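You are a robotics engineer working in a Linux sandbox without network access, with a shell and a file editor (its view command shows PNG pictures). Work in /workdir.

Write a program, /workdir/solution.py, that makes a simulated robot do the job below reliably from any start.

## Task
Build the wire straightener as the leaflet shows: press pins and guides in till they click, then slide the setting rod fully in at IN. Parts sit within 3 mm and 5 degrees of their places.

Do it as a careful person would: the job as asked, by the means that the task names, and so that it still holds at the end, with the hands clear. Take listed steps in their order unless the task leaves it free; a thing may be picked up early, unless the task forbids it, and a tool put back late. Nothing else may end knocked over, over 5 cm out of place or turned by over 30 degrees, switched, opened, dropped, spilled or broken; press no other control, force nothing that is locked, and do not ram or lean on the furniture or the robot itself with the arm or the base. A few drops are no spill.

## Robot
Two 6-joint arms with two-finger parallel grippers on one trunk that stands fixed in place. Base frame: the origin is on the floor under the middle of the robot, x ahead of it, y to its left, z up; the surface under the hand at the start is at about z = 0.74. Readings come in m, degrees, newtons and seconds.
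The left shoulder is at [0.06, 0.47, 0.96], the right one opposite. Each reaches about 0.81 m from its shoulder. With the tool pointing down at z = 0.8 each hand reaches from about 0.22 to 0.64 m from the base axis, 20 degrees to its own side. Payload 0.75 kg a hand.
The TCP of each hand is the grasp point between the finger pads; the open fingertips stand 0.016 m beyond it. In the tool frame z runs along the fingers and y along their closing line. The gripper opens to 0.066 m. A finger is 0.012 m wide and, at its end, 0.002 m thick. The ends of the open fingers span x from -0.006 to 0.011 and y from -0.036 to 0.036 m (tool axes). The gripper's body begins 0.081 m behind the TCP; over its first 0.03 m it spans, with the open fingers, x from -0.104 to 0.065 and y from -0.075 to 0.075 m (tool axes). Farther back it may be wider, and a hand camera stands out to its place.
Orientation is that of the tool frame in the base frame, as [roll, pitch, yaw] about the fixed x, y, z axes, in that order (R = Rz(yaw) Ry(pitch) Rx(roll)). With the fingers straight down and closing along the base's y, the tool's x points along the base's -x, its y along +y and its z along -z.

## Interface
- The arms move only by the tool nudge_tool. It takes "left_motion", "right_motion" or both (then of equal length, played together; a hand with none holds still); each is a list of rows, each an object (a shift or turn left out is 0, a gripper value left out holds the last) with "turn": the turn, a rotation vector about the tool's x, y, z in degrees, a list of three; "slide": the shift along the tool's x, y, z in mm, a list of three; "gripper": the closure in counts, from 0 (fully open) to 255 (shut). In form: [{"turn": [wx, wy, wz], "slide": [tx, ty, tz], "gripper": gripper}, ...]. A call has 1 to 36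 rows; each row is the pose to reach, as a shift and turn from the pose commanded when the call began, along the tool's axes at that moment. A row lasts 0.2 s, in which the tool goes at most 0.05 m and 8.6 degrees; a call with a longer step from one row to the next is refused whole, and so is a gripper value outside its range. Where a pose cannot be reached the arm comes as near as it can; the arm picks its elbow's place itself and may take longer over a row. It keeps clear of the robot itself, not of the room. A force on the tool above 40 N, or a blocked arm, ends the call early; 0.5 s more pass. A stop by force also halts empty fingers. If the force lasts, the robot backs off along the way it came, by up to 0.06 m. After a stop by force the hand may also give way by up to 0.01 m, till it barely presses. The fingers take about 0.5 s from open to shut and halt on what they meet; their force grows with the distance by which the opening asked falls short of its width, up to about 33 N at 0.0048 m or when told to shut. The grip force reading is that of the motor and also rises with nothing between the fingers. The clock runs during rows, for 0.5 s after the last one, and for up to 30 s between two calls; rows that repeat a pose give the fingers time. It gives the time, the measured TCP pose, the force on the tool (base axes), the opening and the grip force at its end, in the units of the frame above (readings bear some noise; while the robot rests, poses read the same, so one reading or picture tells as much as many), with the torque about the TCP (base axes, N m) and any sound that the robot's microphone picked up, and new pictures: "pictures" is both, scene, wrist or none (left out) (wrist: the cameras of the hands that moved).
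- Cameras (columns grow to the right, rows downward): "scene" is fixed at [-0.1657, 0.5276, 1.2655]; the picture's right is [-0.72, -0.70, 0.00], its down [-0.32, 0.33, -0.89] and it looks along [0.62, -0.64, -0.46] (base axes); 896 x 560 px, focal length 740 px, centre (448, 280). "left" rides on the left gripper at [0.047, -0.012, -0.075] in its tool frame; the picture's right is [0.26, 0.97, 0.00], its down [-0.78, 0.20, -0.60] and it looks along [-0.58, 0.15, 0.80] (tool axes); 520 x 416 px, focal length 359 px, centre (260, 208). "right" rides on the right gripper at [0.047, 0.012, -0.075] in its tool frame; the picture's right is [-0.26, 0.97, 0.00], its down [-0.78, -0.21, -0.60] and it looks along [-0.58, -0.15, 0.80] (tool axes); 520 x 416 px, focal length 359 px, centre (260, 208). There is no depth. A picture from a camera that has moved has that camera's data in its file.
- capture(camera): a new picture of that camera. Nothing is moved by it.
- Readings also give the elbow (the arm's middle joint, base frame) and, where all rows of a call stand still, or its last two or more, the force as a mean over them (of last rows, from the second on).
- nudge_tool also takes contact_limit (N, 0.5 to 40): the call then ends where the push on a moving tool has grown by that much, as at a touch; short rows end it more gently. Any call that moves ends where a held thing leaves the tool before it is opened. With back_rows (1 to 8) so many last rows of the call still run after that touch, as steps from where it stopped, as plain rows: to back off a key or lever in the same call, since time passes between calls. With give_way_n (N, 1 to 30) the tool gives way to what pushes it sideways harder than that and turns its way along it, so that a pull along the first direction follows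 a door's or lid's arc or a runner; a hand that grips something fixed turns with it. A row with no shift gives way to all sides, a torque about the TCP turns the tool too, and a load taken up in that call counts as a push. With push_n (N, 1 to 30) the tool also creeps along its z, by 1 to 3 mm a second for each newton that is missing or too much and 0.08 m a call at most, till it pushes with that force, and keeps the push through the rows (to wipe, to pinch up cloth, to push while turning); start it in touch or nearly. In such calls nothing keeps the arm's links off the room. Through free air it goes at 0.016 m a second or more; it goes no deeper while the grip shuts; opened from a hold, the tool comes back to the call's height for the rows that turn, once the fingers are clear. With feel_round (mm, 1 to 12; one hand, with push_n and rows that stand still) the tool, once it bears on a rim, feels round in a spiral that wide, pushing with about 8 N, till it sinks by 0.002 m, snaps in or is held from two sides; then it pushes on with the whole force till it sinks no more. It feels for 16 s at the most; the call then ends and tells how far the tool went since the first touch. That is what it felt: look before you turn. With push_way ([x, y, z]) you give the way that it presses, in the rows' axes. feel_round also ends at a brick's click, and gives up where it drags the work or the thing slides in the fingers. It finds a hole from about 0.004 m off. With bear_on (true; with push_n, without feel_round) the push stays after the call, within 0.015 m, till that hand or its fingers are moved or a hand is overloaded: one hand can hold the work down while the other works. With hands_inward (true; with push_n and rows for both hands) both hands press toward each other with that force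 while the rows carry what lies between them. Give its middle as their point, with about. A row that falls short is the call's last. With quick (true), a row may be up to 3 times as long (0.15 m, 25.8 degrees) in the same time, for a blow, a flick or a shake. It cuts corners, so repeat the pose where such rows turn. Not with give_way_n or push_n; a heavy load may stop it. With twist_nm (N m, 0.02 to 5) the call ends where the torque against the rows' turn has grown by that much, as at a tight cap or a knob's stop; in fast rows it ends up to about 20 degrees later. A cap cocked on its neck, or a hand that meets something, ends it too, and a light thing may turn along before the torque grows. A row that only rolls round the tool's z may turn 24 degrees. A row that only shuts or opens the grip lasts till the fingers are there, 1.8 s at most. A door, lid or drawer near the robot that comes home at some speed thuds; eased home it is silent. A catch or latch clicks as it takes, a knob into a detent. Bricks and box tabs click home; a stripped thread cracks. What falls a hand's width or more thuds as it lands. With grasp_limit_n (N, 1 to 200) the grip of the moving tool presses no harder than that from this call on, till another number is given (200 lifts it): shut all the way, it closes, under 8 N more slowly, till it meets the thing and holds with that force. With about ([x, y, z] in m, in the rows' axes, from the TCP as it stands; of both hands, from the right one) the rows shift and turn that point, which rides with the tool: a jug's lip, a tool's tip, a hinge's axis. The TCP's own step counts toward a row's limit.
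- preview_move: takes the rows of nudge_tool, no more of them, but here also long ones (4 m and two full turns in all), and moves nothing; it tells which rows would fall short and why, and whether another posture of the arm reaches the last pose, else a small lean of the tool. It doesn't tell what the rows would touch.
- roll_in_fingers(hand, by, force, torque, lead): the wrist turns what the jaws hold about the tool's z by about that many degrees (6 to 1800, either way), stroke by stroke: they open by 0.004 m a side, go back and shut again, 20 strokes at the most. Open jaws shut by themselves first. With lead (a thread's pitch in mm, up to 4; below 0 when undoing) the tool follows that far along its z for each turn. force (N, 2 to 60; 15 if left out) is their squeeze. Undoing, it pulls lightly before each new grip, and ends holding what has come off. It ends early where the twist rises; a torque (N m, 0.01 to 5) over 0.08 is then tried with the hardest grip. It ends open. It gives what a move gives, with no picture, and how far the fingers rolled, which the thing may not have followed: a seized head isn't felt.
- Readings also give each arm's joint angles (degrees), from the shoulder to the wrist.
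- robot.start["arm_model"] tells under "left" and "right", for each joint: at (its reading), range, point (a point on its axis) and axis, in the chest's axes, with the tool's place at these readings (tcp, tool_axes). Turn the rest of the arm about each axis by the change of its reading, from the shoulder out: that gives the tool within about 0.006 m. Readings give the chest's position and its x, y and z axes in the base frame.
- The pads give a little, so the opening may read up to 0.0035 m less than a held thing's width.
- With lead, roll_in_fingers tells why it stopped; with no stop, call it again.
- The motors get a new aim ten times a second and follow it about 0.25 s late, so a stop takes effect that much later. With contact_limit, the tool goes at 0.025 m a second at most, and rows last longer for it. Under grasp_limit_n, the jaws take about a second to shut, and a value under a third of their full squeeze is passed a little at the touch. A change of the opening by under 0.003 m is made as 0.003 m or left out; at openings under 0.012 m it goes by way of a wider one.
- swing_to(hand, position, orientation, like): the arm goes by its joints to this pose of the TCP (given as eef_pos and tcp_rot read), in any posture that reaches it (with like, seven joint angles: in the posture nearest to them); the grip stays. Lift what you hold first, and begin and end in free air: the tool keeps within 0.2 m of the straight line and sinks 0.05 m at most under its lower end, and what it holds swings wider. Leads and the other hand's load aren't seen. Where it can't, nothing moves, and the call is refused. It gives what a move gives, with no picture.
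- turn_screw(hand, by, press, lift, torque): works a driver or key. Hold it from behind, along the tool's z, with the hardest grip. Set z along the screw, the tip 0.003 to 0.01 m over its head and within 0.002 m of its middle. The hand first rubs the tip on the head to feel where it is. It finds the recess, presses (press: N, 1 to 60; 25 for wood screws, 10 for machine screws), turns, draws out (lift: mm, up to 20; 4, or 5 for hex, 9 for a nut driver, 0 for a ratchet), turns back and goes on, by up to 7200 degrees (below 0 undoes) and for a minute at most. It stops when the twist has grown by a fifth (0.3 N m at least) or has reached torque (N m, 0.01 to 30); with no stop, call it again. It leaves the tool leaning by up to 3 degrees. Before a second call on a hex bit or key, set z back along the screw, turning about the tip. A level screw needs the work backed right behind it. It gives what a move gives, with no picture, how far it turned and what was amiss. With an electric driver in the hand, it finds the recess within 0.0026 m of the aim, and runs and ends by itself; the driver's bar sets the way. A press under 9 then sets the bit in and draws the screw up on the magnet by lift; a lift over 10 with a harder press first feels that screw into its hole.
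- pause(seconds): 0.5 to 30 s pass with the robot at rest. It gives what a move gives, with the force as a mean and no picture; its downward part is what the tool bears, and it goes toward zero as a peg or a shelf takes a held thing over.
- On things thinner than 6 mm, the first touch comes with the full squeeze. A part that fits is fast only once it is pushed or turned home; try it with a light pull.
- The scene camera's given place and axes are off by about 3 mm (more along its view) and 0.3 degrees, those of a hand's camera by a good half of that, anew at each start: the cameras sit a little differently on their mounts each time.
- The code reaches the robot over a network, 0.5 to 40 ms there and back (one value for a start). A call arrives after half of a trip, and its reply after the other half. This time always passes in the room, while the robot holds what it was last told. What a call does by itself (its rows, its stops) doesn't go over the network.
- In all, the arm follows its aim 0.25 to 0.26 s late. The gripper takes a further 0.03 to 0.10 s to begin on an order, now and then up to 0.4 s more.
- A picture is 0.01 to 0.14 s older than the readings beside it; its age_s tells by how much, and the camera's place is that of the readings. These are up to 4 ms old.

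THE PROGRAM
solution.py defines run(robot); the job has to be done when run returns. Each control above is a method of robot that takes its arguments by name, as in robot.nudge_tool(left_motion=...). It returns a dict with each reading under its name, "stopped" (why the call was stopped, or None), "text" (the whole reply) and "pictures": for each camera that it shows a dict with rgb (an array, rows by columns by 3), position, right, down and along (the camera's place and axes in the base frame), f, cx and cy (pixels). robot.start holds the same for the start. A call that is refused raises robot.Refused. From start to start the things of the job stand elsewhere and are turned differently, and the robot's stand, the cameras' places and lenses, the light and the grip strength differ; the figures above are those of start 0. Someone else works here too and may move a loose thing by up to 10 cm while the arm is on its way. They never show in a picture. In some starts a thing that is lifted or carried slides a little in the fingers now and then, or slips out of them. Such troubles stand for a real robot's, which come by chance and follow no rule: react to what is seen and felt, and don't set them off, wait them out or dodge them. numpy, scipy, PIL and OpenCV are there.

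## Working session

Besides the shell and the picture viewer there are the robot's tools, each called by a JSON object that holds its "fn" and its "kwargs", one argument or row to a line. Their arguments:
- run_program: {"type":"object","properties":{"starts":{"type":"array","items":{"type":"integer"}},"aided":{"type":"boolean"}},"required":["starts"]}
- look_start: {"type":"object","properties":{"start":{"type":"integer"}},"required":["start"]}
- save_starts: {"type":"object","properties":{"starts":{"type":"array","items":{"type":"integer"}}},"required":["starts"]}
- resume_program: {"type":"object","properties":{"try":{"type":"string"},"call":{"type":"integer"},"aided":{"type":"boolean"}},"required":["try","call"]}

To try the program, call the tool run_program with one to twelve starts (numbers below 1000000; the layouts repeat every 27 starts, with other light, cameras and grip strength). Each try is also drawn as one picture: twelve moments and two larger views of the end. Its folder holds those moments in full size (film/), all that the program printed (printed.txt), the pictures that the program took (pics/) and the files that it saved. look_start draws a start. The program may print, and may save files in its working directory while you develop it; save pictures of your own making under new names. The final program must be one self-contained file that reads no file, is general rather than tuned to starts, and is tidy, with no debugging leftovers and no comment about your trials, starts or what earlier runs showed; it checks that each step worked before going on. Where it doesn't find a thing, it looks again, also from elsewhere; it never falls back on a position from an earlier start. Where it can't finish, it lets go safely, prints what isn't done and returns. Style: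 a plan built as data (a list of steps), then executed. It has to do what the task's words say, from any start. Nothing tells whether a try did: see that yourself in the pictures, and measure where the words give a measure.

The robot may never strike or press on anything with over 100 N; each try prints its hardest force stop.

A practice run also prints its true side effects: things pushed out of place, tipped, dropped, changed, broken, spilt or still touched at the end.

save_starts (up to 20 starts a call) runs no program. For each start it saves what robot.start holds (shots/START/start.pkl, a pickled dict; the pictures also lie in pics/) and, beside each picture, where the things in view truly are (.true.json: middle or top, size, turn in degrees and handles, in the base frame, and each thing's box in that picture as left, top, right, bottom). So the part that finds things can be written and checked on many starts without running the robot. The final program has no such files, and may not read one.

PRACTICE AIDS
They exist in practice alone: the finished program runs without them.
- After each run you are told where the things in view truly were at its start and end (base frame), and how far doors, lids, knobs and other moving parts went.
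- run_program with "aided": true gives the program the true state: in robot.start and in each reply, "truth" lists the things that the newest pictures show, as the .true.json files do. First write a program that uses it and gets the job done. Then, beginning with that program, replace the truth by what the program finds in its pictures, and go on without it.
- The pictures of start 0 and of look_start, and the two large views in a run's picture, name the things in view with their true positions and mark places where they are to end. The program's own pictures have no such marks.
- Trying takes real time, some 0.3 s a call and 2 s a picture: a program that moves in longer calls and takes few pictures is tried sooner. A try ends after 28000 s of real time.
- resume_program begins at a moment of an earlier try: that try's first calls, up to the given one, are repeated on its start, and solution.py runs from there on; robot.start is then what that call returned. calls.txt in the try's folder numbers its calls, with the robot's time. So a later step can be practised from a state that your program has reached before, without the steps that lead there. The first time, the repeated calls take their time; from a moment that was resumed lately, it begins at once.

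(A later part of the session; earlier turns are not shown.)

{"fn": "run_program", "kwargs": {
  "starts": [2,4,5,6,7,9,13,20,25]
}}

```text
start 2: the program ran to its end; ended at 1840 s after 853 calls; force stops 0; side effects: none; picture: runs/020_start2/film.png
truly, at the start (base frame, m): orange straightener bed middle [0.49, -0.055, 0.751], turned -90.0 degrees; long bronze bush middle [0.281, 0.032, 0.75], turned -20.0 degrees; white grooved roller middle [0.569, 0.22, 0.747], turned -98.0 degrees; long bronze bush middle [0.281, 0.235, 0.75], turned -69.0 degrees; white grooved roller middle [0.337, 0.166, 0.763], turned 159.0 degrees; long bronze bush middle [0.608, 0.048, 0.75], turned -91.0 degrees; white grooved roller middle [0.482, 0.162, 0.763], turned -165.0 degrees; long bronze bush middle [0.338, 0.232, 0.75], turned 32.0 degrees; white grooved roller middle [0.273, 0.183, 0.755], turned 68.0 degrees; long bronze bush middle [0.403, -0.129, 0.75], turned -2.0 degrees; white grooved roller middle [0.565, 0.029, 0.747], turned -91.0 degrees; red-handled setting rod middle [0.351, -0.052, 0.77], turned 178.0 degrees; steel axle pin middle [0.283, -0.154, 0.749], turned 64.0 degrees; steel axle pin middle [0.317, -0.344, 0.749], turned 98.0 degrees; steel axle pin middle [0.394, -0.212, 0.764], turned 53.0 degrees; steel axle pin middle [0.382, -0.353, 0.749], turned -43.0 degrees
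truly, at the end (base frame, m): orange straightener bed middle [0.49, -0.055, 0.751], turned -90.0 degrees; white grooved roller middle [0.473, -0.03, 0.769], turned -10.0 degrees; long bronze bush middle [0.473, -0.03, 0.768], turned 73.0 degrees; white grooved roller middle [0.507, -0.055, 0.769], turned -48.0 degrees; long bronze bush middle [0.473, -0.08, 0.768], turned -127.0 degrees; white grooved roller middle [0.507, -0.105, 0.769], turned -99.0 degrees; white grooved roller middle [0.508, -0.005, 0.769], turned 172.0 degrees; white grooved roller middle [0.473, -0.08, 0.769], turned -46.0 degrees; red-handled setting rod middle [0.351, -0.052, 0.77], turned 178.0 degrees; steel axle pin middle [0.472, -0.08, 0.776], turned -47.0 degrees; steel axle pin middle [0.507, -0.105, 0.768], turned 151.0 degrees; steel axle pin middle [0.507, -0.005, 0.768], turned -138.0 degrees; steel axle pin middle [0.507, -0.055, 0.768], turned -140.0 degrees; steel axle pin middle [0.421, -0.172, 0.749], turned -169.0 degrees; brass wire guide middle [0.483, -0.293, 0.762], turned -140.0 degrees; brass wire guide middle [0.565, -0.196, 0.749], turned -19.0 degrees
GAVE UP (dev limit)

start 4: the program ran to its end; ended at 1859 s after 902 calls; force stops 0; side effects: none; picture: runs/020_start4/film.png
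truly, at the start (base frame, m): orange straightener bed middle [0.551, -0.079, 0.751], turned 26.0 degrees; long bronze bush middle [0.642, 0.232, 0.75], turned 123.0 degrees; white grooved roller middle [0.519, 0.21, 0.757], turned -171.0 degrees; long bronze bush middle [0.473, 0.022, 0.75], turned 17.0 degrees; white grooved roller middle [0.529, 0.051, 0.747], turned 120.0 degrees; long bronze bush middle [0.584, -0.22, 0.766], turned 97.0 degrees; white grooved roller middle [0.585, 0.072, 0.763], turned -10.0 degrees; long bronze bush middle [0.38, 0.115, 0.766], turned 171.0 degrees; white grooved roller middle [0.34, 0.062, 0.757], turned -72.0 degrees; long bronze bush middle [0.533, 0.119, 0.766], turned 61.0 degrees; white grooved roller middle [0.59, 0.198, 0.763], turned 40.0 degrees; red-handled setting rod middle [0.394, -0.058, 0.77], turned 178.0 degrees; steel axle pin middle [0.327, -0.288, 0.749], turned -92.0 degrees; steel axle pin middle [0.37, -0.377, 0.749], turned -48.0 degrees; steel axle pin middle [0.444, -0.212, 0.764], turned 53.0 degrees; steel axle pin middle [0.436, -0.341, 0.749], turned 171.0 degrees
truly, at the end (base frame, m): orange straightener bed middle [0.551, -0.079, 0.751], turned 26.0 degrees; long bronze bush middle [0.498, -0.085, 0.768], turned 139.0 degrees; white grooved roller middle [0.543, -0.064, 0.769], turned 86.0 degrees; white grooved roller middle [0.581, -0.084, 0.769], turned 117.0 degrees; white grooved roller middle [0.536, -0.105, 0.769], turned -30.0 degrees; white grooved roller middle [0.498, -0.085, 0.769], turned 80.0 degrees; red-handled setting rod middle [0.394, -0.058, 0.77], turned 178.0 degrees; steel axle pin middle [0.587, -0.152, 0.749], turned -114.0 degrees; steel axle pin middle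 [0.536, -0.106, 0.777], turned -129.0 degrees; steel axle pin middle [0.588, -0.041, 0.768], turned -153.0 degrees; steel axle pin middle [0.543, -0.064, 0.768], turned -85.0 degrees; steel axle pin middle [0.581, -0.084, 0.768], turned -113.0 degrees; brass wire guide middle [0.494, -0.357, 0.746], turned 12.0 degrees; brass wire guide middle [0.633, -0.205, 0.746], turned -106.0 degrees; red timer cam middle [0.368, -0.438, 0.762], turned -101.0 degrees; white top bearing middle [0.43, -0.437, 0.756], turned 34.0 degrees
GAVE UP (dev limit)

start 5: the program ran to its end; ended at 1799 s after 881 calls; force stops 0; side effects: none; picture: runs/020_start5/film.png
truly, at the start (base frame, m): orange straightener bed middle [0.58, -0.117, 0.751], turned -102.0 degrees; long bronze bush middle [0.298, 0.062, 0.75], turned -152.0 degrees; white grooved roller middle [0.349, 0.0, 0.747], turned -70.0 degrees; long bronze bush middle [0.454, -0.087, 0.75], turned -155.0 degrees; white grooved roller middle [0.468, -0.198, 0.747], turned -104.0 degrees; long bronze bush middle [0.535, 0.011, 0.75], turned 92.0 degrees; white grooved roller middle [0.458, 0.115, 0.763], turned -21.0 degrees; long bronze bush middle [0.391, 0.106, 0.766], turned 156.0 degrees; white grooved roller middle [0.309, 0.122, 0.747], turned -11.0 degrees; long bronze bush middle [0.528, 0.091, 0.766], turned 170.0 degrees; white grooved roller middle [0.63, 0.162, 0.755], turned 16.0 degrees; red-handled setting rod middle [0.394, -0.107, 0.77], turned 180.0 degrees; steel axle pin middle [0.338, -0.269, 0.749], turned 77.0 degrees; steel axle pin middle [0.43, -0.413, 0.749], turned -5.0 degrees; steel axle pin middle [0.444, -0.262, 0.764], turned 53.0 degrees; steel axle pin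 middle [0.444, -0.328, 0.764], turned -75.0 degrees
truly, at the end (base frame, m): orange straightener bed middle [0.58, -0.117, 0.751], turned -102.0 degrees; long bronze bush middle [0.597, -0.121, 0.768], turned 165.0 degrees; white grooved roller middle [0.597, -0.121, 0.769], turned -84.0 degrees; long bronze bush middle [0.586, -0.17, 0.768], turned -170.0 degrees; white grooved roller middle [0.608, -0.072, 0.769], turned 11.0 degrees; long bronze bush middle [0.558, -0.138, 0.768], turned -27.0 degrees; white grooved roller middle [0.546, -0.256, 0.763], turned 29.0 degrees; long bronze bush middle [0.608, -0.072, 0.768], turned 136.0 degrees; white grooved roller middle [0.586, -0.17, 0.769], turned -17.0 degrees; long bronze bush middle [0.568, -0.089, 0.768], turned 114.0 degrees; red-handled setting rod middle [0.394, -0.107, 0.77], turned 180.0 degrees; steel axle pin middle [0.338, -0.269, 0.749], turned 77.0 degrees; steel axle pin middle [0.43, -0.413, 0.749], turned -5.0 degrees; steel axle pin middle [0.443, -0.262, 0.764], turned 53.0 degrees; steel axle pin middle [0.443, -0.328, 0.764], turned -75.0 degrees; steel axle pin middle [0.505, -0.262, 0.764], turned -120.0 degrees
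GAVE UP (dev limit)

start 6: the program ran to its end; ended at 1696 s after 849 calls; force stops 0; side effects: none; picture: runs/020_start6/film.png
truly, at the start (base frame, m): orange straightener bed middle [0.54, 0.045, 0.751], turned -90.0 degrees; long bronze bush middle [0.412, 0.329, 0.75], turned -137.0 degrees; white grooved roller middle [0.56, 0.244, 0.763], turned -8.0 degrees; long bronze bush middle [0.481, 0.105, 0.75], turned -25.0 degrees; white grooved roller middle [0.63, 0.12, 0.747], turned 105.0 degrees; long bronze bush middle [0.428, 0.142, 0.75], turned -141.0 degrees; white grooved roller middle [0.634, 0.206, 0.763], turned -149.0 degrees; long bronze bush middle [0.542, 0.33, 0.748], turned 9.0 degrees; white grooved roller middle [0.503, 0.181, 0.763], turned 115.0 degrees; long bronze bush middle [0.349, 0.33, 0.75], turned -172.0 degrees; white grooved roller middle [0.634, 0.326, 0.747], turned 19.0 degrees; red-handled setting rod middle [0.394, 0.043, 0.77], turned 180.0 degrees; steel axle pin middle [0.317, -0.011, 0.749], turned 28.0 degrees; steel axle pin middle [0.336, -0.14, 0.749], turned -83.0 degrees; steel axle pin middle [0.483, -0.135, 0.764], turned 43.0 degrees; steel axle pin middle [0.471, -0.2, 0.764], turned -85.0 degrees
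truly, at the end (base frame, m): orange straightener bed middle [0.54, 0.045, 0.751], turned -90.0 degrees; white grooved roller middle [0.523, 0.07, 0.769], turned 14.0 degrees; long bronze bush middle [0.522, 0.02, 0.768], turned -48.0 degrees; white grooved roller middle [0.522, 0.02, 0.769], turned 149.0 degrees; long bronze bush middle [0.557, 0.095, 0.768], turned 60.0 degrees; white grooved roller middle [0.557, -0.005, 0.769], turned 118.0 degrees; long bronze bush middle [0.523, 0.07, 0.768], turned 172.0 degrees; white grooved roller middle [0.557, 0.095, 0.769], turned 5.0 degrees; white grooved roller middle [0.557, 0.045, 0.769], turned 42.0 degrees; red-handled setting rod middle [0.394, 0.043, 0.77], turned 180.0 degrees; steel axle pin middle [0.317, -0.011, 0.749], turned 28.0 degrees; steel axle pin middle [0.618, 0.134, 0.749], turned -38.0 degrees; steel axle pin middle [0.482, -0.135, 0.764], turned 43.0 degrees; steel axle pin middle [0.557, -0.005, 0.768], turned 169.0 degrees; steel axle pin middle [0.557, 0.045, 0.768], turned 150.0 degrees; brass wire guide middle [0.555, -0.242, 0.762], turned -39.0 degrees
GAVE UP (dev limit)

start 7: the program ran to its end; ended at 1804 s after 836 calls; force stops 0; side effects: none; picture: runs/020_start7/film.png
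truly, at the start (base frame, m): orange straightener bed middle [0.552, 0.145, 0.751], turned -89.0 degrees; long bronze bush middle [0.482, 0.223, 0.75], turned 76.0 degrees; white grooved roller middle [0.617, 0.448, 0.747], turned 69.0 degrees; long bronze bush middle [0.319, 0.211, 0.75], turned 47.0 degrees; white grooved roller middle [0.642, 0.167, 0.747], turned 131.0 degrees; long bronze bush middle [0.492, 0.298, 0.766], turned -10.0 degrees; white grooved roller middle [0.298, 0.422, 0.757], turned -133.0 degrees; long bronze bush middle [0.697, 0.404, 0.75], turned -107.0 degrees; white grooved roller middle [0.45, 0.063, 0.747], turned 98.0 degrees; long bronze bush middle [0.592, 0.272, 0.748], turned 8.0 degrees; white grooved roller middle [0.627, 0.389, 0.757], turned -88.0 degrees; red-handled setting rod middle [0.382, 0.163, 0.77], turned 174.0 degrees; steel axle pin middle [0.323, 0.023, 0.749], turned 18.0 degrees; steel axle pin middle [0.384, -0.137, 0.749], turned 0.0 degrees; steel axle pin middle [0.444, -0.012, 0.764], turned 53.0 degrees; steel axle pin middle [0.568, -0.15, 0.749], turned 173.0 degrees
truly, at the end (base frame, m): orange straightener bed middle [0.552, 0.145, 0.751], turned -89.0 degrees; white grooved roller middle [0.569, 0.145, 0.769], turned 106.0 degrees; white grooved roller middle [0.535, 0.12, 0.769], turned 146.0 degrees; white grooved roller middle [0.57, 0.095, 0.769], turned -114.0 degrees; long bronze bush middle [0.535, 0.12, 0.768], turned -141.0 degrees; white grooved roller middle [0.568, 0.195, 0.769], turned 56.0 degrees; long bronze bush middle [0.534, 0.17, 0.768], turned -64.0 degrees; white grooved roller middle [0.534, 0.169, 0.769], turned 174.0 degrees; red-handled setting rod middle [0.382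, 0.163, 0.77], turned 174.0 degrees; steel axle pin middle [0.568, 0.195, 0.769], turned 80.0 degrees; steel axle pin middle [0.535, 0.12, 0.778], turned 140.0 degrees; steel axle pin middle [0.57, 0.095, 0.768], turned 63.0 degrees; steel axle pin middle [0.568, -0.15, 0.749], turned 173.0 degrees; steel axle pin middle [0.569, 0.145, 0.768], turned -110.0 degrees; brass wire guide middle [0.569, -0.023, 0.762], turned -136.0 degrees; aluminium bearing bridge middle [0.395, -0.455, 0.764], turned -90.0 degrees
GAVE UP (dev limit)

start 9: the program ran to its end; ended at 1841 s after 941 calls; force stops 0; side effects: none; picture: runs/020_start9/film.png
truly, at the start (base frame, m): orange straightener bed middle [0.54, -0.005, 0.751], turned -90.0 degrees; long bronze bush middle [0.535, 0.283, 0.75], turned 180.0 degrees; white grooved roller middle [0.617, 0.102, 0.747], turned 92.0 degrees; long bronze bush middle [0.318, -0.042, 0.75], turned -128.0 degrees; white grooved roller middle [0.339, 0.281, 0.747], turned 104.0 degrees; long bronze bush middle [0.469, 0.147, 0.766], turned 156.0 degrees; white grooved roller middle [0.343, 0.193, 0.763], turned 18.0 degrees; long bronze bush middle [0.634, -0.063, 0.75], turned 172.0 degrees; white grooved roller middle [0.634, 0.281, 0.747], turned 75.0 degrees; long bronze bush middle [0.511, -0.12, 0.75], turned -12.0 degrees; white grooved roller middle [0.332, 0.092, 0.747], turned -176.0 degrees; red-handled setting rod middle [0.394, -0.007, 0.77], turned 180.0 degrees; steel axle pin middle [0.322, -0.176, 0.749], turned 92.0 degrees; steel axle pin middle [0.404, -0.303, 0.749], turned 46.0 degrees; steel axle pin middle [0.463, -0.12, 0.749], turned -10.0 degrees; steel axle pin middle [0.444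, -0.228, 0.764], turned -75.0 degrees
truly, at the end (base frame, m): orange straightener bed middle [0.54, -0.005, 0.751], turned -90.0 degrees; white grooved roller middle [0.522, 0.02, 0.769], turned 145.0 degrees; white grooved roller middle [0.557, 0.045, 0.769], turned -106.0 degrees; white grooved roller middle [0.557, -0.005, 0.769], turned 180.0 degrees; long bronze bush middle [0.522, 0.02, 0.768], turned 165.0 degrees; white grooved roller middle [0.522, -0.03, 0.769], turned 148.0 degrees; long bronze bush middle [0.522, -0.03, 0.768], turned 111.0 degrees; white grooved roller middle [0.557, -0.055, 0.769], turned -180.0 degrees; red-handled setting rod middle [0.391, -0.011, 0.77], turned 180.0 degrees; steel axle pin middle [0.557, -0.055, 0.769], turned 133.0 degrees; steel axle pin middle [0.462, -0.004, 0.749], turned -104.0 degrees; steel axle pin middle [0.463, -0.12, 0.749], turned -10.0 degrees; steel axle pin middle [0.557, 0.045, 0.768], turned 70.0 degrees; steel axle pin middle [0.557, -0.005, 0.769], turned -27.0 degrees; brass wire guide middle [0.495, -0.256, 0.762], turned -148.0 degrees; brass wire guide middle [0.616, -0.15, 0.749], turned 27.0 degrees
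GAVE UP (dev limit)

start 13: the program ran to its end; ended at 1843 s after 877 calls; force stops 0; side effects: none; picture: runs/020_start13/film.png
truly, at the start (base frame, m): orange straightener bed middle [0.496, -0.001, 0.751], turned -85.0 degrees; long bronze bush middle [0.271, 0.289, 0.75], turned -106.0 degrees; white grooved roller middle [0.32, 0.27, 0.747], turned -167.0 degrees; long bronze bush middle [0.452, 0.208, 0.766], turned 25.0 degrees; white grooved roller middle [0.619, 0.238, 0.747], turned -173.0 degrees; long bronze bush middle [0.283, -0.081, 0.75], turned 144.0 degrees; white grooved roller middle [0.554, 0.162, 0.763], turned -10.0 degrees; long bronze bush middle [0.376, 0.084, 0.75], turned 82.0 degrees; white grooved roller middle [0.271, 0.028, 0.747], turned -131.0 degrees; long bronze bush middle [0.266, 0.108, 0.75], turned 157.0 degrees; white grooved roller middle [0.565, 0.268, 0.757], turned -1.0 degrees; red-handled setting rod middle [0.344, -0.007, 0.77], turned -180.0 degrees; steel axle pin middle [0.332, -0.162, 0.764], turned 158.0 degrees; steel axle pin middle [0.311, -0.302, 0.749], turned -122.0 degrees; steel axle pin middle [0.394, -0.162, 0.764], turned 53.0 degrees; steel axle pin middle [0.45, -0.31, 0.749], turned -5.0 degrees
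truly, at the end (base frame, m): orange straightener bed middle [0.496, -0.001, 0.751], turned -85.0 degrees; long bronze bush middle [0.481, -0.027, 0.768], turned 84.0 degrees; white grooved roller middle [0.477, 0.023, 0.769], turned 97.0 degrees; white grooved roller middle [0.481, -0.027, 0.769], turned -58.0 degrees; long bronze bush middle [0.477, 0.022, 0.768], turned -119.0 degrees; white grooved roller middle [0.518, -0.049, 0.769], turned 117.0 degrees; white grooved roller middle [0.513, 0.001, 0.769], turned 135.0 degrees; red-handled setting rod middle [0.344, -0.007, 0.77], turned -180.0 degrees; steel axle pin middle [0.514, 0.001, 0.768], turned -69.0 degrees; steel axle pin middle [0.311, -0.302, 0.749], turned -122.0 degrees; steel axle pin middle [0.491, 0.148, 0.765], turned -34.0 degrees; steel axle pin middle [0.45, -0.31, 0.749], turned -5.0 degrees; steel axle pin middle [0.518, -0.049, 0.768], turned -120.0 degrees; brass wire guide middle [0.535, -0.281, 0.746], turned 118.0 degrees; brass wire guide middle [0.588, -0.149, 0.746], turned 80.0 degrees; yellow timer cam middle [0.379, -0.451, 0.763], turned -72.0 degrees
GAVE UP (dev limit)

start 20: the program ran to its end; ended at 1775 s after 834 calls; force stops 0; side effects: none; picture: runs/020_start20/film.png
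truly, at the start (base frame, m): orange straightener bed middle [0.54, -0.155, 0.751], turned -90.0 degrees; long bronze bush middle [0.53, -0.039, 0.75], turned 74.0 degrees; white grooved roller middle [0.5, 0.127, 0.747], turned 3.0 degrees; long bronze bush middle [0.652, -0.087, 0.75], turned -130.0 degrees; white grooved roller middle [0.414, 0.129, 0.747], turned -131.0 degrees; long bronze bush middle [0.382, -0.027, 0.766], turned 3.0 degrees; white grooved roller middle [0.381, 0.069, 0.763], turned -79.0 degrees; long bronze bush middle [0.369, 0.008, 0.766], turned -34.0 degrees; white grooved roller middle [0.523, 0.053, 0.763], turned 117.0 degrees; long bronze bush middle [0.454, 0.013, 0.766], turned 164.0 degrees; white grooved roller middle [0.604, 0.097, 0.763], turned 7.0 degrees; red-handled setting rod middle [0.387, -0.157, 0.77], turned -174.0 degrees; steel axle pin middle [0.329, -0.225, 0.749], turned -88.0 degrees; steel axle pin middle [0.395, -0.448, 0.749], turned -119.0 degrees; steel axle pin middle [0.444, -0.312, 0.764], turned 53.0 degrees; steel axle pin middle [0.586, -0.445, 0.749], turned 79.0 degrees
truly, at the end (base frame, m): orange straightener bed middle [0.54, -0.155, 0.751], turned -90.0 degrees; long bronze bush middle [0.523, -0.13, 0.768], turned 18.0 degrees; white grooved roller middle [0.522, -0.13, 0.769], turned 6.0 degrees; long bronze bush middle [0.522, -0.18, 0.768], turned 140.0 degrees; white grooved roller middle [0.557, -0.205, 0.769], turned 108.0 degrees; white grooved roller middle [0.557, -0.105, 0.769], turned -91.0 degrees; white grooved roller middle [0.557, -0.155, 0.769], turned 142.0 degrees; long bronze bush middle [0.557, -0.105, 0.768], turned 153.0 degrees; white grooved roller middle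 [0.522, -0.18, 0.769], turned -44.0 degrees; red-handled setting rod middle [0.387, -0.157, 0.77], turned -174.0 degrees; steel axle pin middle [0.557, -0.155, 0.768], turned -172.0 degrees; steel axle pin middle [0.395, -0.448, 0.749], turned -119.0 degrees; steel axle pin middle [0.557, -0.205, 0.768], turned -94.0 degrees; steel axle pin middle [0.557, -0.105, 0.778], turned 159.0 degrees; steel axle pin middle [0.643, -0.115, 0.749], turned -41.0 degrees; brass wire guide middle [0.548, -0.382, 0.762], turned -17.0 degrees
GAVE UP (dev limit)

start 25: the program ran to its end; ended at 1766 s after 855 calls; force stops 0; side effects: none; picture: runs/020_start25/film.png
truly, at the start (base frame, m): orange straightener bed middle [0.551, 0.039, 0.751], turned -80.0 degrees; long bronze bush middle [0.314, 0.097, 0.75], turned 81.0 degrees; white grooved roller middle [0.348, 0.151, 0.755], turned -120.0 degrees; long bronze bush middle [0.466, 0.165, 0.766], turned -164.0 degrees; white grooved roller middle [0.652, 0.112, 0.747], turned 3.0 degrees; long bronze bush middle [0.499, -0.114, 0.75], turned 2.0 degrees; white grooved roller middle [0.311, 0.319, 0.747], turned -69.0 degrees; long bronze bush middle [0.63, -0.047, 0.75], turned 68.0 degrees; white grooved roller middle [0.342, 0.242, 0.757], turned 121.0 degrees; long bronze bush middle [0.685, 0.311, 0.75], turned -125.0 degrees; white grooved roller middle [0.436, 0.227, 0.763], turned -28.0 degrees; red-handled setting rod middle [0.394, 0.043, 0.77], turned 180.0 degrees; steel axle pin middle [0.32, -0.06, 0.749], turned 119.0 degrees; steel axle pin middle [0.328, -0.19, 0.749], turned -99.0 degrees; steel axle pin middle [0.475, -0.156, 0.764], turned 46.0 degrees; steel axle pin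 middle [0.467, -0.221, 0.764], turned -82.0 degrees
truly, at the end (base frame, m): orange straightener bed middle [0.551, 0.039, 0.751], turned -80.0 degrees; white grooved roller middle [0.568, 0.041, 0.769], turned -62.0 degrees; white grooved roller middle [0.529, 0.061, 0.769], turned 33.0 degrees; long bronze bush middle [0.529, 0.061, 0.768], turned -83.0 degrees; white grooved roller middle [0.56, 0.091, 0.769], turned 77.0 degrees; long bronze bush middle [0.538, 0.011, 0.768], turned 68.0 degrees; white grooved roller middle [0.576, -0.008, 0.769], turned -88.0 degrees; white grooved roller middle [0.538, 0.011, 0.769], turned 130.0 degrees; red-handled setting rod middle [0.394, 0.043, 0.77], turned 180.0 degrees; steel axle pin middle [0.56, 0.091, 0.769], turned -142.0 degrees; steel axle pin middle [0.568, 0.042, 0.768], turned -131.0 degrees; steel axle pin middle [0.538, 0.011, 0.779], turned 153.0 degrees; steel axle pin middle [0.576, -0.008, 0.768], turned 41.0 degrees; steel axle pin middle [0.46, -0.028, 0.749], turned 122.0 degrees; brass wire guide middle [0.499, -0.227, 0.762], turned -174.0 degrees; flanged bronze bush middle [0.37, -0.403, 0.754], turned -84.0 degrees
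GAVE UP (dev limit)
```

```bash
cd /workdir; cat > dev/sm.py <<'E'
import sys,glob,re
# one token per move: part, hand, landings, outcome
for d in sorted(glob.glob('/workdir/runs/%s*'%sys.argv[1]),key=lambda s:int(s.split('start')[-1])):
    out=[]; k=0
    for l in open(d+'/log.txt'):
        w=l.split()
        if not w: continue
        if w[0]=='MOVE': k+=1; out.append('\n  ' *0+' %d:%s%s%s@%s'%(k,'R' if w[1]=='rod' else w[1][0],w[2][0].upper(),'' if 'final' in l else '>',w[-1]))
        elif w[0]=='HAUL': k+=1; out.append(' %d:HAUL'%k)
        elif w[0]=='LANDED': out.append('.')
        elif w[0]=='SUNK': out.append('s%.0f'%float(w[1]))
        elif w[0]=='PRESSED': out.append('P')
        elif 'heard: snap' in l: out.append('*')
        elif 'heard: pop' in l: out.append('(pop)')
        elif 'heard' in l: out.append('(%s)'%l.split('heard:')[1].strip(' ]\n'))
        elif w[0]=='SETBACK': out.append('!<%s>'%('Missing' if w[1]=='Missing' else ' '.join(w[2:])[:38].replace('the ','')))
        elif w[0] in('GAVE','Traceback','END'): out.append(' '+l.strip())
    print(d.split('/')[-1],''.join(out))
E
python dev/sm.py 020
```

```text
020_start2  1:bR@73.s4 2:bR@147.s4 3:bL@185.s4 4:bL@245.s5 5:bL@296.s4 6:rL@336.s14 7:rL@381.s14 8:rL@425.s14 9:rL@474.s16 10:rL@530.s16 11:pR@584.s20*P 12:pR@657.s23*P 13:pR@730.s20*P 14:pR@805.s22!<Missing>!<bed is not to be seen>!<bed is not to be seen>!<bed is not to be seen>!<bed is not to be seen>!<bed is not to be seen>!<bed is not to be seen>!<bed is not to be seen>!<bed is not to be seen>!<bed is not to be seen>!<bed is not to be seen>!<bed is not to be seen>!<bed is not to be seen> GAVE UP END cpu 270 sim 1840 calls 853
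020_start4  1:bR@65.s4 2:bR@141.s4 3:bR@183.s4 4:bL>@220 5:bR@252!<Missing> 6:bR@288.s4 7:bL@337.s4 8:rR@380.s16 9:rR@433.s14 10:rL@476.s14 11:rL>@519 12:rR@547.s16 13:rL@596.s16 14:pR@647.s20*P 15:pR@723.s20*P 16:pR@790.s21*P 17:pR@855.s21!<Missing> 18:pR@1067!<bed is not where it was>!<Missing>!<bed is not to be seen>!<bed is not to be seen>!<bed is not to be seen>!<bed is not to be seen>!<bed is not to be seen>!<bed is not to be seen>!<bed is not to be seen>!<bed is not to be seen>!<bed is not to be seen> GAVE UP END cpu 280 sim 1859 calls 902Traceback (most recent call last):
  File "/workdir/dev/sm.py", line 15, in <module>
    elif 'heard' in l: out.append('(%s)'%l.split('heard:')[1].strip(' ]\n'))
                                         ~~~~~~~~~~~~~~~~~^^^
IndexError: list index out of range
```

```bash
cd /workdir; ls; wc -l src/*; cat dev/sm.py; cat dev/harness.py
```

```text
dbg
dev
mont.py
old
pics
rect.py
runs
shots
solution.py
src
start0
   223 src/a_geometry.py
   182 src/b_arm.py
   213 src/c_view.py
   108 src/d_calib.py
   278 src/e_models.py
   214 src/f_motion.py
    63 src/g_survey.py
   290 src/h_find.py
   392 src/i_grips.py
   164 src/k_eyes.py
   449 src/m_work.py
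   197 src/z_run.py
  2773 total
import sys,glob,re
# one token per move: part, hand, landings, outcome
for d in sorted(glob.glob('/workdir/runs/%s*'%sys.argv[1]),key=lambda s:int(s.split('start')[-1])):
    out=[]; k=0
    for l in open(d+'/log.txt'):
        w=l.split()
        if not w: continue
        if w[0]=='MOVE': k+=1; out.append('\n  ' *0+' %d:%s%s%s@%s'%(k,'R' if w[1]=='rod' else w[1][0],w[2][0].upper(),'' if 'final' in l else '>',w[-1]))
        elif w[0]=='HAUL': k+=1; out.append(' %d:HAUL'%k)
        elif w[0]=='LANDED': out.append('.')
        elif w[0]=='SUNK': out.append('s%.0f'%float(w[1]))
        elif w[0]=='PRESSED': out.append('P')
        elif 'heard: snap' in l: out.append('*')
        elif 'heard: pop' in l: out.append('(pop)')
        elif 'heard' in l: out.append('(%s)'%l.split('heard:')[1].strip(' ]\n'))
        elif w[0]=='SETBACK': out.append('!<%s>'%('Missing' if w[1]=='Missing' else ' '.join(w[2:])[:38].replace('the ','')))
        elif w[0] in('GAVE','Traceback','END'): out.append(' '+l.strip())
    print(d.split('/')[-1],''.join(out))
"""Development wrapper: logs, overlays, state dumps and resuming."""
import sys,pickle,time,traceback,os,types,shutil,glob
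def load():
    lib=types.ModuleType('lib'); sys.modules['lib']=lib; src=open('/workdir/dev/lib.py').read(); open('lib.py','w').write(src); exec(compile(src,os.path.abspath('lib.py'),'exec'),lib.__dict__); return lib
class GiveUp(Exception): pass
def allseats(L): return L.BUSHES+L.ROLLERS+L.PINS+L.GUIDES+[L.WIRE_PATH]
class Proxy:
    def __init__(s,robot,st,start=None): s.r=robot; s.st=st; s.start=start or robot.start; s.Refused=robot.Refused
    def __getattr__(s,name):
        f=getattr(s.r,name)
        def g(**a):
            r=f(**a); s.st.count+=1
            for l in r.get('text','').split('\n'):
                if l.startswith('heard') or 'out of reach' in l or 'short' in l: print('      [%s]'%l[:200],file=s.st.f)
            if r.get('stopped'): print('      [STOPPED %s]'%r['stopped'][:200],file=s.st.f)
            return r
        return g
def state(L,b):
    S=allseats(L); sc=b.scene; fit=list(sc.fitted.values())
    return dict(errors=[a.errors for a in b.arms],commands=[a.command for a in b.arms],sure=[a.sure for a in b.arms],joints=[a.joints for a in b.arms],tints=[b.tints.get(a) for a in b.arms+[None]],
      things=[(t.model.name,t.pose) for t in sc.things() if t not in fit],fitted=[(S.index(k),t.pose) for k,t in sc.fitted.items()],done=[S.index(k) for k in sc.seated],clicks=b.rig.clicks,scene_pose=b.calibration.scene_pose())
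def restore(L,b,d):
    S=allseats(L); M={m.name:m for m in list(L.KIT)+[L.STATION,L.LEAFLET,L.STAND,L.BED]}
    sc=b.scene=L.Scene(L.np.array([P for n,P in d['things'] if n=='tray']))
    for n,P in d['things']:
        if n in('station','leaflet','stand','bed'): setattr(sc,n,L.Thing(M[n],P))
        elif n!='tray': sc.loose.append(L.Thing(M[n],P))
    sc.fitted={S[k]:L.Thing(S[k].model,P) for k,P in d['fitted']}; sc.seated={S[k] for k in d['done']}; b.done=set(L.PLAN[:1]); b.rig.clicks=d.get('clicks',0)
    for a,e,c,s,q in zip(b.arms,d['errors'],d['commands'],d['sure'],d['joints']): a.errors,a.command,a.sure,a.joints=e,c,s,q
    b.tints=dict(zip(b.arms+[None],d['tints'])); b.calibration=types.SimpleNamespace(scene_pose=lambda:d['scene_pose'])
def attach(L,robot,cls=None):
    np,cv2=L.np,L.cv2; f=open('log.txt','w'); calls=[]; n=[0]; os.makedirs('ov',exist_ok=True); st=types.SimpleNamespace(b=None,calls=calls,f=f,count=0,points={})
    L.LOG.append(lambda *a:print(*(('%.2f'%x if isinstance(x,float) else x) for x in a),file=f,flush=True))
    def show(tag,views,model,pose,others):
        for view in views:
            e=L.sighted(model,pose,view,others); uv,nn=view.normals(*L.posed(pose,e))
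            if len(e): off,cl=view.edge_search(uv,nn,1.5)
            else: off=cl=np.zeros(0)
            n[0]+=1; pickle.dump((tag,cv2.imencode('.jpg',view.rgb[...,::-1],[1,95])[1],uv,(cl>.25)&(abs(off)<1),view.project(L.place_of(pose)[None])[0],
                dict(cam=view.pose,f=view.focal,c=view.centre,pose=pose,model=getattr(model,'name','assembly'),joints=view.joints,hand=view.arm and view.arm.hand,opening=view.arm and view.arm.opening,blockers=[(s.corners.astype('f4'),s.planes.astype('f4')) for s in view.blockers])),open('ov/%04d.pkl'%n[0],'wb'))
            print('      #%d c%d'%(n[0],st.count),file=f)
    L.SHOW.append(show); play=L.Rig.play
    def play2(self,arm,commands,opening=None,picture=False):
        q0=arm.joints.copy()
        try: return play(self,arm,commands,opening,picture)
        finally:
            r=self.reply; J=arm.jacobian(arm.joints); F=np.array(r[arm.hand+'_ft_force']); T=np.array(r[arm.hand+'_ft_torque'])
            calls.append((arm.hand,sys._getframe(1).f_code.co_name,sys._getframe(2).f_code.co_name,q0,np.array(commands)[-3:],arm.joints.copy(),J[:3].T@F*np.degrees(.001)+J[3:].T@T,F,bool(st.b and st.b.hold),st.count))
    L.Rig.play=play2
    start=None; found=None
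    if robot.start['time_s']>1:
        for p in sorted(glob.glob('/workdir/runs/*/points.pkl')):
            for k,d in pickle.load(open(p,'rb')).items():
                if abs(d['time']-robot.start['time_s'])<15 and max(abs(np.subtract(robot.start[h+'_eef_pos'],d['eef'][h])).max() for h in('left','right'))<3e-4: found=(p,k,d)
        start=pickle.load(open(found[2]['origin'],'rb'))['start']; st.count=found[1]; print('RESUMED',found[:2],file=f)
    b=st.b=(cls or L.Builder)(Proxy(robot,st,start)); mb=b.map_bench; st.origin=None
    if found: restore(L,b,found[2]); b.rig.note(robot.start); b.rig.clicks=found[2].get('clicks',0); st.origin=found[2]['origin']; b.done|=set(L.PLAN[:2])
    def m(views):
        b.scene=mb(views); dump(L,b,views,'map.pkl'); L.log('MAP missing',[b.scene.missing(m) for m in L.KIT],'bed',b.scene.bed.place,L.heading(b.scene.bed.pose[:3,0])); return b.scene
    b.map_bench=m
    def checkpoint(b,goal):
        if b.scene and not b.hold:
            S=allseats(L); r=b.rig.reply; print('POINT c%d t%.0f'%(st.count,r['time_s']),(goal.model.name,S.index(goal)) if goal in S else '','done',len(b.scene.seated),file=f,flush=True)
            st.points[st.count]=dict(state(L,b),time=r['time_s'],eef={h:r[h+'_eef_pos'] for h in('left','right')},origin=st.origin); pickle.dump(st.points,open('points.pkl','wb'))
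    L.CHECKPOINT=checkpoint; rec=b.recover; st.setbacks=0; t0=robot.start['time_s']
    def recover(*a):
        st.setbacks+=1
        if st.setbacks>st.most or b.rig.reply['time_s']-t0>st.limit: raise GiveUp
        return rec(*a)
    b.recover=recover; st.most,st.limit=12,2000
    if not found:
        os.makedirs('/workdir/dbg/starts',exist_ok=True); st.origin='/workdir/dbg/starts/%d_%d.pkl'%(time.time(),abs(hash(tuple(robot.start['left_eef_pos'])))%10**8)
        pickle.dump(dict(start={k:v for k,v in robot.start.items() if k!='truth'}),open(st.origin,'wb'))
    return st
def dump(L,e,views,name):
    cv2=L.cv2; s={k:v for k,v in e.rig.robot.start.items() if k!='truth'}
    pickle.dump(dict(state(L,e),start=s,views=[(None if v.arm is None else e.arms.index(v.arm),v.joints,v.pose,cv2.imencode('.png',v.rgb)[1],v.focal,v.centre,[(b.corners,b.planes) for b in v.blockers]) for v in views]),open(name,'wb'))
def guarded(st,fn):
    try: fn()
    except GiveUp: print('GAVE UP',file=st.f); print('GAVE UP (dev limit)')
    except Exception: print(traceback.format_exc(),file=st.f,flush=True); print('EXCEPTION')
    finally:
        pickle.dump(st.calls,open('calls.pkl','wb')); print('END cpu %.0f sim %.0f calls %d'%(time.process_time(),st.b.rig.reply['time_s'],st.count),file=st.f,flush=True)
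```

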